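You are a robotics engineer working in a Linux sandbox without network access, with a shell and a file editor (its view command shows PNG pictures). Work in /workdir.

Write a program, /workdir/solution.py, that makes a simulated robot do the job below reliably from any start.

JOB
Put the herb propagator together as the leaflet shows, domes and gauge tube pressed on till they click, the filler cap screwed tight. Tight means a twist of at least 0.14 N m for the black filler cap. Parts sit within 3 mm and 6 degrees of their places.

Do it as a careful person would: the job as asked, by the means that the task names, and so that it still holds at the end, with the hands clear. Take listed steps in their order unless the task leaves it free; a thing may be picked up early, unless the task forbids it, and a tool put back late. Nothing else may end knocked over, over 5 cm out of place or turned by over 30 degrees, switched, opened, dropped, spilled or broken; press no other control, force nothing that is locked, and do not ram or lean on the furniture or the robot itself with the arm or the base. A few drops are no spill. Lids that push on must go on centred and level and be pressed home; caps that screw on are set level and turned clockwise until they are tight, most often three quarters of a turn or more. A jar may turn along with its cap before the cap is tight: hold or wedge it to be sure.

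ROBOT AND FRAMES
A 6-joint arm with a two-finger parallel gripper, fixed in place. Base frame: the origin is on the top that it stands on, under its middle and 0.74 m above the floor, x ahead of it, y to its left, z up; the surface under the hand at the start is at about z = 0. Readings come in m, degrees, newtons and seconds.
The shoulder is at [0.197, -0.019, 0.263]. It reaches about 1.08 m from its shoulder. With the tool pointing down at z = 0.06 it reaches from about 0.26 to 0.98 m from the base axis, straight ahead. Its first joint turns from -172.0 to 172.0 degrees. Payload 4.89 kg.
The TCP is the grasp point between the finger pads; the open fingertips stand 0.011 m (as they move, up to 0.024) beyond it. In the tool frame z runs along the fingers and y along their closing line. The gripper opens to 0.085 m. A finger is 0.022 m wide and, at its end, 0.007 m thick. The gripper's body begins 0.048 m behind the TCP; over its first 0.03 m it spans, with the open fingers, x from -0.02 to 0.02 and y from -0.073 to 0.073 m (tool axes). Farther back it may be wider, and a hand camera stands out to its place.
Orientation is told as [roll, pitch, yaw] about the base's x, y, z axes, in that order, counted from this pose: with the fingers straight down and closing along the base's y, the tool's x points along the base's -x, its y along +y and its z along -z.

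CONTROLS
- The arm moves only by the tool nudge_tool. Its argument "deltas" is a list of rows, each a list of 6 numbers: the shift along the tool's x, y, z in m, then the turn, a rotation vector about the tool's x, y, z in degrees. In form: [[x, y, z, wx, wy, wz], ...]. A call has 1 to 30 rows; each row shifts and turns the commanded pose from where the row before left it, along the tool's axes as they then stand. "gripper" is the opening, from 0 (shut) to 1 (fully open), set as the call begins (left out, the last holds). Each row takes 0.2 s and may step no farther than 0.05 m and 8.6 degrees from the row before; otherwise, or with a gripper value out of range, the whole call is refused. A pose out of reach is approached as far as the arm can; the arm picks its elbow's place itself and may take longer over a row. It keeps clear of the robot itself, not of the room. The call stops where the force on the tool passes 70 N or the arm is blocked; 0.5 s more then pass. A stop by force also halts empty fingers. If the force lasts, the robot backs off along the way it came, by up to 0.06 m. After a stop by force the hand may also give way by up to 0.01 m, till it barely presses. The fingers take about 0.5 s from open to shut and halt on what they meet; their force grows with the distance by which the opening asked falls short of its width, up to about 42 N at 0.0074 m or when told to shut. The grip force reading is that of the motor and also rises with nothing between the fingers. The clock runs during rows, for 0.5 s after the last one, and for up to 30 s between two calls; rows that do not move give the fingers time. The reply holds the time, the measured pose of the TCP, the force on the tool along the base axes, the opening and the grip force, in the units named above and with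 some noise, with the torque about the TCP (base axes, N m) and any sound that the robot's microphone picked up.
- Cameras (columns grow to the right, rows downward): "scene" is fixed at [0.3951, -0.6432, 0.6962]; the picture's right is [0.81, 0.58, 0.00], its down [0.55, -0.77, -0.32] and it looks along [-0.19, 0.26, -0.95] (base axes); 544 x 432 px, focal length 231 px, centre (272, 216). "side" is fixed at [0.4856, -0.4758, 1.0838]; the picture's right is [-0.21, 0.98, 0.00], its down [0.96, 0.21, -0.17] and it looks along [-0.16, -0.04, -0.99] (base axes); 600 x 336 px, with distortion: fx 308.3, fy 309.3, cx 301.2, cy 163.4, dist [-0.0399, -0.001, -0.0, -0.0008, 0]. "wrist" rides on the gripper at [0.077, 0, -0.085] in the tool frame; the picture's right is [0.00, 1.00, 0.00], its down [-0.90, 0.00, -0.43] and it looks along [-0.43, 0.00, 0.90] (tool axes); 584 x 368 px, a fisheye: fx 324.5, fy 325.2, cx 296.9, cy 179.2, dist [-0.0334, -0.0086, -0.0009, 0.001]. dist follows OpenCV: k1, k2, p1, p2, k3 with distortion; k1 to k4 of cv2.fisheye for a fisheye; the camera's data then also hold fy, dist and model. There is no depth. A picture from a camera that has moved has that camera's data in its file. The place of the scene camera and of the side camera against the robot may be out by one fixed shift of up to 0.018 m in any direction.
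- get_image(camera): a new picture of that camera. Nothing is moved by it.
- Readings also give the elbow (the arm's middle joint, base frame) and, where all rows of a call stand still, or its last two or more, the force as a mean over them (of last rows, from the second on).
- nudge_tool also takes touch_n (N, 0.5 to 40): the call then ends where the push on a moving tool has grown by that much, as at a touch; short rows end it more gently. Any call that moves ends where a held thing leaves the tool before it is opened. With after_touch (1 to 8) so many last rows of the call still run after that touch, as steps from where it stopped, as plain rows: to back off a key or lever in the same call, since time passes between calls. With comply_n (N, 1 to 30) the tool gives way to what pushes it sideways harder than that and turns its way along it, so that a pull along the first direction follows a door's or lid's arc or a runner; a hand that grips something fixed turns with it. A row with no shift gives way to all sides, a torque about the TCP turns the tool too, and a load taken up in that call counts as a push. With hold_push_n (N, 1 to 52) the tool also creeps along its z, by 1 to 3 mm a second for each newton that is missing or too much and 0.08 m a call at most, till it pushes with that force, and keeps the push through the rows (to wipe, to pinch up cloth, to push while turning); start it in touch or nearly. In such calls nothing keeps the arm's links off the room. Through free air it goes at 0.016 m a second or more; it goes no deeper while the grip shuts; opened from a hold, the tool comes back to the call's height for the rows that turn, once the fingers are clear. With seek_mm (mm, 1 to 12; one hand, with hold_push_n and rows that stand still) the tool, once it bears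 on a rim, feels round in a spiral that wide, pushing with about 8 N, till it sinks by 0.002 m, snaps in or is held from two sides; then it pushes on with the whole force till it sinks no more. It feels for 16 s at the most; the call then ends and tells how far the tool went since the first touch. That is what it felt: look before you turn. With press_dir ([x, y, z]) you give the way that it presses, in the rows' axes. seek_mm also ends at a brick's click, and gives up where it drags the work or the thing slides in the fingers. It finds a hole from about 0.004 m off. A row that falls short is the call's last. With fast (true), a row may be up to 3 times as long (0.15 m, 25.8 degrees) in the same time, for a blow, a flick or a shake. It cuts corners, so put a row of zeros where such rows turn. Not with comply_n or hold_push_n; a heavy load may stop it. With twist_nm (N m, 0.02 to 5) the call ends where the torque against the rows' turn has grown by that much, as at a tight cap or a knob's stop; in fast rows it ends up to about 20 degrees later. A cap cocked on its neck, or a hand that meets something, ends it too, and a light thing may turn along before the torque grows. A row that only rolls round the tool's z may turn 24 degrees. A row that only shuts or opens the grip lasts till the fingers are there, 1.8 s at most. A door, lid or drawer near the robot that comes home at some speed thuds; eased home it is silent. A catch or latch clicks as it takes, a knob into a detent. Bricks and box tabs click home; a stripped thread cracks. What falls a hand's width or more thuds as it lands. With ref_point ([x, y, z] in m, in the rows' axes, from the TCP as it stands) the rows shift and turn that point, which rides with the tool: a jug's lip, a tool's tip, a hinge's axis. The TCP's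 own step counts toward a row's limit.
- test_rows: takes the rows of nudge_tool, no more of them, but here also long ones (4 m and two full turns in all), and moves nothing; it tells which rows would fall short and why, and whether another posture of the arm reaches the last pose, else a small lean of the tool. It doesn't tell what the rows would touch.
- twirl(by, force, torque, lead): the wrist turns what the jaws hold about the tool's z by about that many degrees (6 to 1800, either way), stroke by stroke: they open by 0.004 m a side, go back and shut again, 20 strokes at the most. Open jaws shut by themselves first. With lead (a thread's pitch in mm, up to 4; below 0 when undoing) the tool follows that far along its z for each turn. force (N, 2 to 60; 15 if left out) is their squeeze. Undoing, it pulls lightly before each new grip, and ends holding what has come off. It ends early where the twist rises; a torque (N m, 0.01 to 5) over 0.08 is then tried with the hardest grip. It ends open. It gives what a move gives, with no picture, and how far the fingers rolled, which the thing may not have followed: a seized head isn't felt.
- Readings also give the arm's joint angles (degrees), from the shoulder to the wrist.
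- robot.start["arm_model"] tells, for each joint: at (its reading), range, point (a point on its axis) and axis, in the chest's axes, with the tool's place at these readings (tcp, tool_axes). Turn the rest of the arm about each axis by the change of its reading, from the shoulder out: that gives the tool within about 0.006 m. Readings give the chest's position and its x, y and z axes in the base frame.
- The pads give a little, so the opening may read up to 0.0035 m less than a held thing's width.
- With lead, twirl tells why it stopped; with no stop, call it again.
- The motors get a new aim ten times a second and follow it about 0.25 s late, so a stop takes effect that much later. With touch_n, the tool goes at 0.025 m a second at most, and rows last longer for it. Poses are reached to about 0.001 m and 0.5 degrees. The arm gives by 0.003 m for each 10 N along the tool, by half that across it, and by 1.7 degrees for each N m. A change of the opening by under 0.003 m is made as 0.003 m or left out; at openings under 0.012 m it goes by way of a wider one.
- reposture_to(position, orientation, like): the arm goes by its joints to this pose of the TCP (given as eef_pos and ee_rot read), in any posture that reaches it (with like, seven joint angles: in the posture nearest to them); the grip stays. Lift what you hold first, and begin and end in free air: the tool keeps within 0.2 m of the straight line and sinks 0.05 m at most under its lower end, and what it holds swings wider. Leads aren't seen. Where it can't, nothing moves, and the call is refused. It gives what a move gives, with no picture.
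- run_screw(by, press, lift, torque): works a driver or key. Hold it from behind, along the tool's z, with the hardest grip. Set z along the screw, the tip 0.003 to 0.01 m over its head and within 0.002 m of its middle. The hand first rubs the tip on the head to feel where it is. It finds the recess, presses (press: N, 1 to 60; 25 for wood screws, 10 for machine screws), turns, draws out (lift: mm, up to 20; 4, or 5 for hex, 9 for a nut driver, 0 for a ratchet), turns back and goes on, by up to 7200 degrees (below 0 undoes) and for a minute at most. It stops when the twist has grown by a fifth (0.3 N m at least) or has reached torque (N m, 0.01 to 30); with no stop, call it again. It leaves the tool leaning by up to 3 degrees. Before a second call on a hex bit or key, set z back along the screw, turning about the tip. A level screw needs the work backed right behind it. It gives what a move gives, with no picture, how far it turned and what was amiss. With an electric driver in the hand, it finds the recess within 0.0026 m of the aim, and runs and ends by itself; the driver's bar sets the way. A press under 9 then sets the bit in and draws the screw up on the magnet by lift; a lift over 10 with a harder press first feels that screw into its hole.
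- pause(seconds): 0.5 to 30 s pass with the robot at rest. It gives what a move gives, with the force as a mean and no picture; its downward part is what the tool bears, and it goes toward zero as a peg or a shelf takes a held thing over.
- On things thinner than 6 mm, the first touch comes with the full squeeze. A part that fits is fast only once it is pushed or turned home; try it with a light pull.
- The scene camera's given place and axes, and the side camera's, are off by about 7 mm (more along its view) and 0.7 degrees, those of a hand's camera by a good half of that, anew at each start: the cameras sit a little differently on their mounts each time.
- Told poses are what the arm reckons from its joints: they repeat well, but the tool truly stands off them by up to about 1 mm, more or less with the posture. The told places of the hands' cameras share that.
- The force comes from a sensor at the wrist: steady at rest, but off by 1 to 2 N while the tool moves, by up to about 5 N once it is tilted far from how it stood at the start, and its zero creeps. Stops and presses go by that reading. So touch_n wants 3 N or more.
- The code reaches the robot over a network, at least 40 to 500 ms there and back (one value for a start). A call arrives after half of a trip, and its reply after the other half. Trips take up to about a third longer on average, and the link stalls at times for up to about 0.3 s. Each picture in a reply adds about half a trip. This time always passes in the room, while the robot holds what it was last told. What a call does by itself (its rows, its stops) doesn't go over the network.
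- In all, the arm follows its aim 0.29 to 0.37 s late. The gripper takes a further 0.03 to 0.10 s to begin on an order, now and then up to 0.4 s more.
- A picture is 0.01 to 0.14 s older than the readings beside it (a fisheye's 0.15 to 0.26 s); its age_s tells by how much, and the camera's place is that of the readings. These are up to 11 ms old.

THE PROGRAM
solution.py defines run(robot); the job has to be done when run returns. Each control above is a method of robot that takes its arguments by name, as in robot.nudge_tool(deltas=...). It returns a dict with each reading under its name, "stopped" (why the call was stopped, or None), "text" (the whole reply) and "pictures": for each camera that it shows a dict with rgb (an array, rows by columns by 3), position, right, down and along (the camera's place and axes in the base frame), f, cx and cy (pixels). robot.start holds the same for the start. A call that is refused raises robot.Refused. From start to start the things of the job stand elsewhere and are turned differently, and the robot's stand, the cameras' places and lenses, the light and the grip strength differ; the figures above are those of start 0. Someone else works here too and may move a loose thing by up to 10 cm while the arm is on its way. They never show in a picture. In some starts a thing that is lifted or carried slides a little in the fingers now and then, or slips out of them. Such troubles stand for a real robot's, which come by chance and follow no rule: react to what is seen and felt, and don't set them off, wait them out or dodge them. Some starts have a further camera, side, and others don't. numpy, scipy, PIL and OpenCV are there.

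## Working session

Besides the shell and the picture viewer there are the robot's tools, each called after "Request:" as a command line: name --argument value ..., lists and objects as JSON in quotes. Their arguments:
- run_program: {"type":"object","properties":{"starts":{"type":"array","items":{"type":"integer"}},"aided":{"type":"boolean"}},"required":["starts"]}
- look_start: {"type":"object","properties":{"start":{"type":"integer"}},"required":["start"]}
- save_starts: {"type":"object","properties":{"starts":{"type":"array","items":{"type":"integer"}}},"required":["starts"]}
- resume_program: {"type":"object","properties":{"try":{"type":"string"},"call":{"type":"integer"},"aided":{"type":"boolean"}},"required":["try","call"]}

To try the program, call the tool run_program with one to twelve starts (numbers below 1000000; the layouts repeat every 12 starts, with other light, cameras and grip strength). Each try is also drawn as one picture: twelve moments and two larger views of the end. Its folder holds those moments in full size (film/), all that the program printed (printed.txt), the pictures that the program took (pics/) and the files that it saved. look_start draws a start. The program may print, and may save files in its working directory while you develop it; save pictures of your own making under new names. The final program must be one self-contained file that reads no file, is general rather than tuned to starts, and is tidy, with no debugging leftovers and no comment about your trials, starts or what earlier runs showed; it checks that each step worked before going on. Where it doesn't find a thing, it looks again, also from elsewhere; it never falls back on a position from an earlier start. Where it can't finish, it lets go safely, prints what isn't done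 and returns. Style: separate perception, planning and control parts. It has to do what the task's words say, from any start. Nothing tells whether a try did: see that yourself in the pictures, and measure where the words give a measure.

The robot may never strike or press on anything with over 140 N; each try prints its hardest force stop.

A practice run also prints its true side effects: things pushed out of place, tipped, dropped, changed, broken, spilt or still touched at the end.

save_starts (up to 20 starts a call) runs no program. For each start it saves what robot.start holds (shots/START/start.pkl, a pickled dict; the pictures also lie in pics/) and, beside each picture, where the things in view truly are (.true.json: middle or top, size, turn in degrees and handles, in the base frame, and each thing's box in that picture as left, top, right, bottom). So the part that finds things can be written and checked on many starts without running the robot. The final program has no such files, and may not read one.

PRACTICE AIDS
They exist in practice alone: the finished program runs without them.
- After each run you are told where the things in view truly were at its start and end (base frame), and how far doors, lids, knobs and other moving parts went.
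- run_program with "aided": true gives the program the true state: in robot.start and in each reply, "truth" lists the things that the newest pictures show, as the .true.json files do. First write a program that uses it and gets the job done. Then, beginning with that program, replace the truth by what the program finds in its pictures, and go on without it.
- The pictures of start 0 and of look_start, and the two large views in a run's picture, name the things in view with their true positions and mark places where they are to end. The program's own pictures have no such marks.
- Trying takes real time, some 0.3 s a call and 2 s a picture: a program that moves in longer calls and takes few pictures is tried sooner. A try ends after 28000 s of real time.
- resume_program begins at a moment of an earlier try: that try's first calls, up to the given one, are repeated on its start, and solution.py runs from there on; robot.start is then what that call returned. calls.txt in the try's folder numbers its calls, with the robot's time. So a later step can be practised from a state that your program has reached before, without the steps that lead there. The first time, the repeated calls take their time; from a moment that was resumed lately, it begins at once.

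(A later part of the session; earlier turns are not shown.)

View /workdir/dev/a.png

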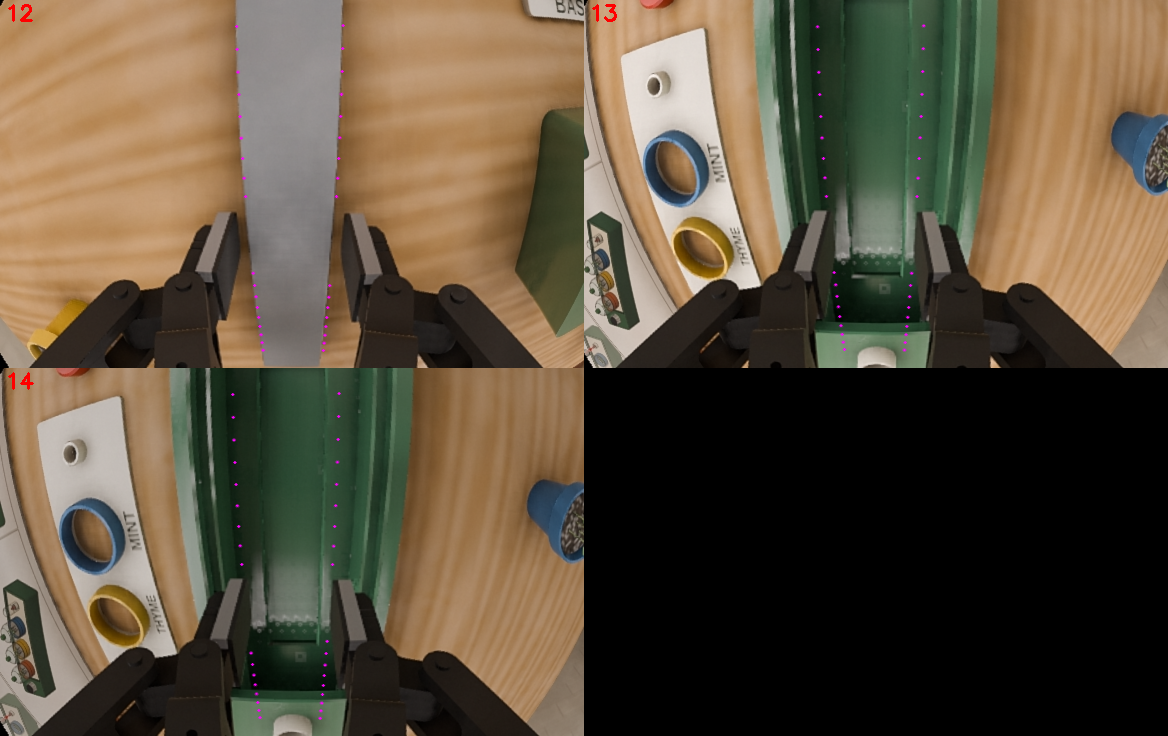

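```bash
cd /workdir && wc -l src/*.py dev/*.py dev/*.sh && cat src/1_*.py
```

```text
   172 src/1_geometry.py
   185 src/2_models.py
   515 src/3_perception.py
   413 src/4_planning.py
    87 src/5_control.py
   425 src/6_job.py
    29 dev/b1.py
    82 dev/base.py
    12 dev/bench.py
    20 dev/cam.py
    33 dev/cls.py
    42 dev/col.py
    10 dev/crop.py
    79 dev/debug.py
    15 dev/exp.py
    12 dev/f1.py
    29 dev/f2.py
    20 dev/f3.py
    15 dev/fake.py
    22 dev/feas.py
    91 dev/fit.py
    12 dev/hist.py
  1751 dev/last_debug.py
    11 dev/leaf.py
    44 dev/lib.py
    58 dev/mech.py
     8 dev/mk.py
    16 dev/mkresume.py
    13 dev/mont.py
    14 dev/mt.py
    11 dev/ov.py
     4 dev/pk.py
    11 dev/plan_view.py
    16 dev/pole.py
    16 dev/probe.py
    19 dev/r.py
    54 dev/shapefit.py
    12 dev/state.py
    20 dev/surv.py
    12 dev/t.py
    15 dev/t2.py
    12 dev/t3.py
     7 dev/t4.py
     7 dev/t5.py
    11 dev/tab.py
    18 dev/tri.py
     5 dev/var1.py
    26 dev/why.py
     4 dev/build.sh
     4 dev/ctx.sh
  4519 total
"""Assembles the herb propagator in the order of its leaflet.

The wick bar and the float go into the trough, the deck goes over them, then follow the gauge tube, the
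filler cap, the three pots and their domes. Every part is found with the hand camera, measured again in
the fingers, set in by touch and checked in a picture before the next one is fetched.

Lengths are in metres and angles in degrees; a pose is a 4 x 4 matrix in the base frame.
"""
from contextlib import suppress
from dataclasses import dataclass, field, replace
from functools import cached_property, lru_cache
from itertools import chain, islice, product

import cv2
import numpy as np
from scipy.spatial.transform import Rotation

MM = 0.001


class Trouble(Exception):
    """A step did not go as planned."""


# ======================================================================================================
# Geometry
# ======================================================================================================

def shift(x=0.0, y=0.0, z=0.0):
    pose = np.eye(4)
    pose[:3, 3] = x, y, z
    return pose


def turn(x=0.0, y=0.0, z=0.0):
    """The pose that turns by this rotation vector."""
    pose = np.eye(4)
    pose[:3, :3] = cv2.Rodrigues(np.radians([x, y, z]))[0]
    return pose


def inverse(pose):
    return np.linalg.inv(pose)


def carry(pose, points):
    return np.asarray(points) @ pose[:3, :3].T + pose[:3, 3]


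def difference(start, end):
    """The shift and the rotation vector from one pose to another, in the axes of the first."""
    step = inverse(start) @ end
    return np.r_[step[:3, 3], Rotation.from_matrix(step[:3, :3]).as_rotvec(degrees=True)]


def displacement(step):
    return shift(*step[:3]) @ turn(*step[3:])


def separation(start, end):
    """The distance and the angle between two poses."""
    step = difference(start, end)
    return np.linalg.norm(step[:3]), np.linalg.norm(step[3:])


def heading(vector):
    return np.degrees(np.arctan2(vector[1], vector[0]))


def lean(pose):
    """The angle between a pose's z axis and the vertical."""
    return np.degrees(np.arccos(np.clip(pose[2, 2], -1, 1)))


def unit(vectors):
    return vectors / np.maximum(np.linalg.norm(vectors, axis=-1, keepdims=True), 1e-12)


def segment(start, end, spacing):
    """Evenly spread points along a line, and its direction at each."""
    start, end = np.asarray(start, float), np.asarray(end, float)
    count = max(1, int(np.linalg.norm(end - start) / spacing))
    share = (np.arange(count)[:, None] + 0.5) / count
    return start + share * (end - start), np.tile(unit(end - start), (count, 1))


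class Block:
    """A box between two corners, given in millimetres."""

    def __init__(self, low, high, frame=np.eye(4)):
        self.half = (np.array(high) - low) * MM / 2
        self.frame = frame @ shift(*(np.array(high) + low) * MM / 2)
        self.corners = carry(self.frame, np.array(list(product((-1, 1), repeat=3))) * self.half)
        ticks = [np.linspace(-h, h, 2 + int(h / 0.012)) for h in self.half]
        self.surface = carry(self.frame, np.array(list(product(*ticks))))

    def distance(self, points):
        excess = np.abs((points - self.frame[:3, 3]) @ self.frame[:3, :3]) - self.half
        return np.linalg.norm(np.maximum(excess, 0), axis=-1) + np.minimum(excess.max(-1), 0)

    def outline(self, eye):
        """The edges of the top face, and those against the background unless the top faces the eye."""
        eye = carry(inverse(self.frame), eye)
        for along, first, second in ((0, 1, 2), (1, 0, 2), (2, 0, 1)):
            for one, two in product((-1, 1), repeat=2):
                seen = one * eye[first] > self.half[first], two * eye[second] > self.half[second]
                if eye[2] > self.half[2]:
                    wanted = second == 2 and two == 1
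                else:
                    wanted = seen[0] != seen[1]
                if wanted:
                    middle, reach = np.zeros(3), np.zeros(3)
                    middle[[first, second]] = one * self.half[first], two * self.half[second]
                    reach[along] = 0.85 * self.half[along]
                    spacing = min(0.007, reach[along] / 5)
                    yield segment(*carry(self.frame, [middle - reach, middle + reach]), spacing)


class Lathe:
    """A solid turned about a vertical axis at x, from a counter-clockwise section (r, z) in millimetres."""

    def __init__(self, section, x=0.0, creased=False):
        self.section, self.creased = np.array(section) * MM, creased
        self.centre = np.array([x * MM, 0, 0])
        self.sides = np.roll(self.section, -1, 0) - self.section
        self.normals = unit(self.sides[:, ::-1] * (1, -1))
        self.corners = np.concatenate([self.circle(r, z, 16)[0] for r, z in self.section if r])
        self.surface = np.concatenate([self.circle(r, z, 8)[0] for r, z in self.section if r])

    def circle(self, radius, height, count):
        angles = np.arange(count) * 2 * np.pi / count
        outward = np.stack([np.cos(angles), np.sin(angles), np.zeros(count)], 1)
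        return self.centre + outward * radius + (0, 0, height), outward

    def distance(self, points):
        flat = np.stack([np.hypot(points[..., 0] - self.centre[0], points[..., 1]), points[..., 2]], -1)
        offset = flat[..., None, :] - self.section
        share = np.clip((offset * self.sides).sum(-1) / (self.sides ** 2).sum(-1), 0, 1)
        gaps = np.linalg.norm(offset - share[..., None] * self.sides, axis=-1)
        on_axis = (self.section[:, 0] == 0) & (self.sides[:, 0] == 0)
        spans = (offset[..., 1] >= 0) != (offset[..., 1] >= self.sides[:, 1])
        crossed = spans & ((offset * self.normals).sum(-1) * self.normals[:, 0] < 0)
        return gaps[..., ~on_axis].min(-1) * np.where(crossed.sum(-1) % 2, -1, 1)

    def outline(self, eye):
        """The arcs and lines along which the surface turns away from the eye, and its creases if they show."""
        for index, (radius, height) in enumerate(self.section):
            if radius:
                points, outward = self.circle(radius, height, int(np.clip(radius / 0.0006, 16, 44)))
                sight = unit(eye - points)
                flat = np.stack([(sight * outward).sum(1), sight[:, 2]], 1)
                before, after = flat @ self.normals[index - 1], flat @ self.normals[index]
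                wanted = (before * after < 0) & (np.minimum(abs(before), abs(after)) > 0.03)
                wanted |= self.creased & (np.minimum(before, after) > 0.1)
                yield points[wanted], np.cross((0, 0, 1), outward[wanted])
            (across, up), (out, rise) = self.normals[index], self.sides[index]
            sight = eye - self.centre
            if radius and across > 0.1 and abs(rise) > 4 * MM:
                cosine = (radius - up / across * (sight[2] - height)) / np.hypot(*sight[:2])
                for sign in (-1, 1) if abs(cosine) < 0.92 else ():
                    angle = np.arctan2(sight[1], sight[0]) + sign * np.arccos(cosine)
                    way = np.array([np.cos(angle), np.sin(angle), 0])
                    foot = self.centre + radius * way + (0, 0, height)
                    yield segment(foot, foot + out * way + (0, 0, rise), 3.5 * MM)


def disc(radius, low, high, x=0.0):
    return Lathe([(0, low), (radius, low), (radius, high), (0, high)], x)


def ring(inner, outer, low, high, x=0.0, creased=False):
    return Lathe([(inner, low), (outer, low), (outer, high), (inner, high)], x, creased)
```

```bash
cd /workdir && cat src/2_*.py
```

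```text
# ======================================================================================================
# Models of the kit and of the robot
# ======================================================================================================

WOOD, PALE, DARK, GREEN, BLUE, YELLOW, ORANGE, RED, HIDDEN = range(9)
TOOL_DOWN = turn(y=180)


@dataclass(eq=False)
class Shape:
    """What is known of one kind of thing, in its own frame: z up, the origin under its middle."""
    solids: list                                    # what the hand can meet and the eye cannot see through
    paint: list = ()                                # (convex solid, its colours), the key colour first
    edges: list = ()                                # solids whose outline shows sharply
    bands: list = ()                                # (radius, height) of dark lines round the axis
    spin: int = 1                                   # in how many ways it looks alike about z; 0 if round
    rests: list = field(default_factory=list)       # other turns in which it can lie still

    @cached_property
    def corners(self):
        return np.concatenate([solid.corners for solid in self.solids])

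    @cached_property
    def middle(self):
        return (self.corners.min(0) + self.corners.max(0)) / 2

    @cached_property
    def radius(self):
        return np.linalg.norm(self.corners - self.middle, axis=1).max()

    @cached_property
    def surface(self):
        return np.concatenate([solid.surface for solid in self.solids])

    @cached_property
    def likenesses(self):
        """The turns about z that leave it unchanged."""
        count = self.spin or 24
        return [turn(z=360 * index / count) for index in range(count)]

    def resting(self, attitude, x, y, floor=0.0):
        """Its pose when it lies in this attitude with its middle over (x, y)."""
        middle = carry(attitude, self.middle)
        return shift(x - middle[0], y - middle[1], floor - carry(attitude, self.corners)[:, 2].min()) @ attitude


@dataclass(eq=False)
class Thing:
    name: str
    shape: Shape
    pose: np.ndarray = None

    @property
    def middle(self):
        return carry(self.pose, self.shape.middle)

    def distance(self, points, within=0.06):
        """The signed distance of points from it; only a lower bound where they are further than within."""
        gaps = np.linalg.norm(points - self.middle, axis=-1) - self.shape.radius
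        near = gaps < within
        if near.any():
            local = carry(inverse(self.pose), points[near])
            gaps[near] = np.min([solid.distance(local) for solid in self.shape.solids], 0)
        return gaps


RING_PLACES = {ORANGE: -100.5, YELLOW: -28.5, BLUE: 43.5}
COLLAR_PLACE, NECK_PLACE = 106.5, -140.0


def trough_shape():
    body, neck = Block((-175, -52.5, 0), (175, 52.5, 56.6)), ring(10.8, 14, 56.6, 70.2, NECK_PLACE)
    walls = [Block((-175, -52.5, 0), (175, 52.5, 5)), Block((-175, -52.5, 0), (-110, 52.5, 56.6)),
             Block((166, -52.5, 0), (175, 52.5, 56.6)), Block((159, -52.5, 0), (175, 52.5, 46)),
             Block((-175, 43, 0), (175, 52.5, 56.6)), Block((-175, 36.5, 0), (175, 52.5, 46)),
             Block((-175, -52.5, 0), (175, -43, 56.6)), Block((-175, -52.5, 0), (175, -36.5, 46))]
    return Shape(walls + [neck], [(body, (GREEN,)), (neck, ())], [body, neck])


def deck_shape():
    plate, collar = Block((-137, -42.5, 0), (137, 42.5, 5.6)), ring(6, 8.8, 5.6, 16, COLLAR_PLACE)
    rings = {colour: ring(24.1, 27.6, 5.6, 19, x) for colour, x in RING_PLACES.items()}
    paint = [(plate, (PALE,))] + [(solid, (colour,)) for colour, solid in rings.items()]
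    paint += [(disc(23, 19, 19.1, x), ()) for x in RING_PLACES.values()]
    return Shape([plate, collar, *rings.values()], paint, [plate, *rings.values()])


def wick_shape():
    bar = Block((-95, -17, 0), (95, 17, 18.5))
    felt = Block((-94, -16.1, 18), (94, 16.1, 18.4))
    return Shape([bar], [(felt, (PALE,)), (bar, (DARK,))], [felt], spin=2)


def float_shape():
    body, stem = disc(14.8, 0, 14.8), disc(2.9, 14.8, 66)
    return Shape([body, stem], [(body, (RED,)), (stem, (RED, ORANGE))], [body, stem], spin=0, rests=[turn(y=103)])


def tube_shape():
    body = Lathe([(0, 0), (12.3, 0), (12.3, 46), (9.2, 50), (0, 50)])
    return Shape([body], [(body, (PALE, DARK))], [body], [(12.4, 22.5), (12.4, 42.5)], spin=0, rests=[turn(y=90)])


def cap_shape():
    body = disc(17.8, 0, 16)
    return Shape([body], [(body, (DARK,))], [body], spin=0, rests=[turn(y=90)])


def pot_shape(colour):
    cone = Lathe([(0, 0), (17.7, 0), (24.3, 40.4), (0, 40.4)])
    band, soil = ring(25.4, 28, 40.4, 52.4, creased=True), disc(25.4, 40.4, 45)
    paint = [(cone, (colour,)), (band, (colour,)), (disc(23, 52.4, 52.5), (DARK, PALE, GREEN))]
    return Shape([cone, band, soil, disc(13, 45, 66)], paint, [cone, band], spin=0, rests=[turn(y=75.4)])


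def dome_shape():
    body = Lathe([(0, 0), (23, 0), (27.8, 5.7), (26.3, 37), (6, 51), (0, 51)])
    knob = Lathe([(0, 51), (6.8, 51), (6.8, 60.3), (6.2, 62), (0, 62)])
    return Shape([body, knob], [(body, (PALE,)), (knob, (GREEN,))], [body, knob], spin=0, rests=[turn(y=93)])


def leaflet_shape():
    """The easel, with its origin under the middle of the sheet's foot and x toward the reader."""
    sheet = Block((-305, -210, -3), (0, 210, 0), turn(y=60))
    back = [Block((-195, -210, 0), (-75, 210, 130)), Block((-195, -210, 0), (-130, 210, 230))]
    return Shape([sheet] + back, [(sheet, ())], [sheet])


def leaflet_marks():
    """Points on and round the sheet's lower end, with the materials that show there."""
    def on_sheet(places):
        return carry(turn(y=60), [(-up * MM, along * MM, 0) for up, along in places])

    width = range(-200, 201, 20)
    return [(on_sheet(product((10,), width)), (PALE,)),
            (on_sheet(product((30, 60, 90, 120), width)), (PALE, GREEN, DARK)),
            (on_sheet([(65, -160), (55, -130), (35, -75), (25, -45), *product((30, 47, 64), (14, 36))]), (GREEN,)),
            (np.array([(0.01, along * MM, 0) for along in width]), (WOOD,)),
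            (on_sheet(product((5, 15, 25, 35), (-222, 222))), (WOOD,))]


def stand_shape():
    plate, pedestal = Block((-128, -218, 68), (153, 133, 102)), disc(115, 0, 70)
    column = Lathe([(0, 100), (80, 100), (65, 160), (65, 340), (0, 340)], 60)
    return Shape([plate, pedestal, column])


TROUGH, DECK, WICK, FLOAT = trough_shape(), deck_shape(), wick_shape(), float_shape()
TUBE, CAP, DOME, LEAFLET = tube_shape(), cap_shape(), dome_shape(), leaflet_shape()
POTS = {colour: pot_shape(colour) for colour in RING_PLACES}
WALL = Shape([Block((-260, -1000, 0), (-210, 1000, 1000))])         # in the easel's frame, which backs onto it
STAND = [Thing("stand", stand_shape(), np.eye(4)), Thing("pole", Shape([disc(26, 100, 1000)]), shift(-0.08, -0.167))]

FULL_OPENING = 0.085
CAMERA_IN_TOOL = shift(0.077, 0, -0.085) @ turn(y=-25.5) @ turn(z=90)


def fingertip(opening):
    """How far the fingertips stand beyond the TCP."""
    return np.sqrt(0.0575 ** 2 - (opening / 2 - 0.0057) ** 2) - 0.033


@lru_cache(maxsize=None)
def hand_balls(opening):
    """Balls (x, y, z, radius) that fill the gripper, in the tool frame."""
    half, tip = opening / 2, fingertip(opening)
    swing = np.arcsin(0.037 / 0.0575) - np.arcsin((half - 0.0057) / 0.0575) - np.radians(11)
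    knuckle, heel = (half + 0.0075, tip - 0.0445), (half + 0.0255, tip - 0.051)
    driver = (0.0306 + 0.032 * np.cos(swing), -0.0835 + 0.032 * np.sin(swing))
    links = [((half + 0.004, tip - 0.004), (half + 0.004, tip - 0.034), 0.007, 0.004),
             ((half + 0.001, tip - 0.001), (half + 0.007, tip - 0.001), 0.010, 0.001),
             ((half + 0.008, tip - 0.014), (half + 0.010, tip - 0.036), 0.006, 0.005),
             (knuckle, heel, 0.007, 0.007), (heel, driver, 0.007, 0.008), (knuckle, (0.0132, -0.0775), 0.013, 0.007)]
    balls = []
    for start, end, breadth, radius in links:
        for y, z in np.linspace(start, end, 2 + int(np.hypot(*np.subtract(end, start)) / 0.009)):
            balls += [(x, side * y, z, radius) for x in (-breadth, 0, breadth) for side in (-1, 1)]
    return np.array(balls)


WRIST_BALLS = np.array([(0, 0, -0.103, 0.042), (0, 0, -0.14, 0.045), (0, 0, -0.185, 0.048),
                        (0.085, 0, -0.092, 0.024), (0.055, 0, -0.105, 0.015)]
                       + [(-0.04, y, z, 0.02) for y in (-0.01, 0.01) for z in (-0.072, -0.105)])
```

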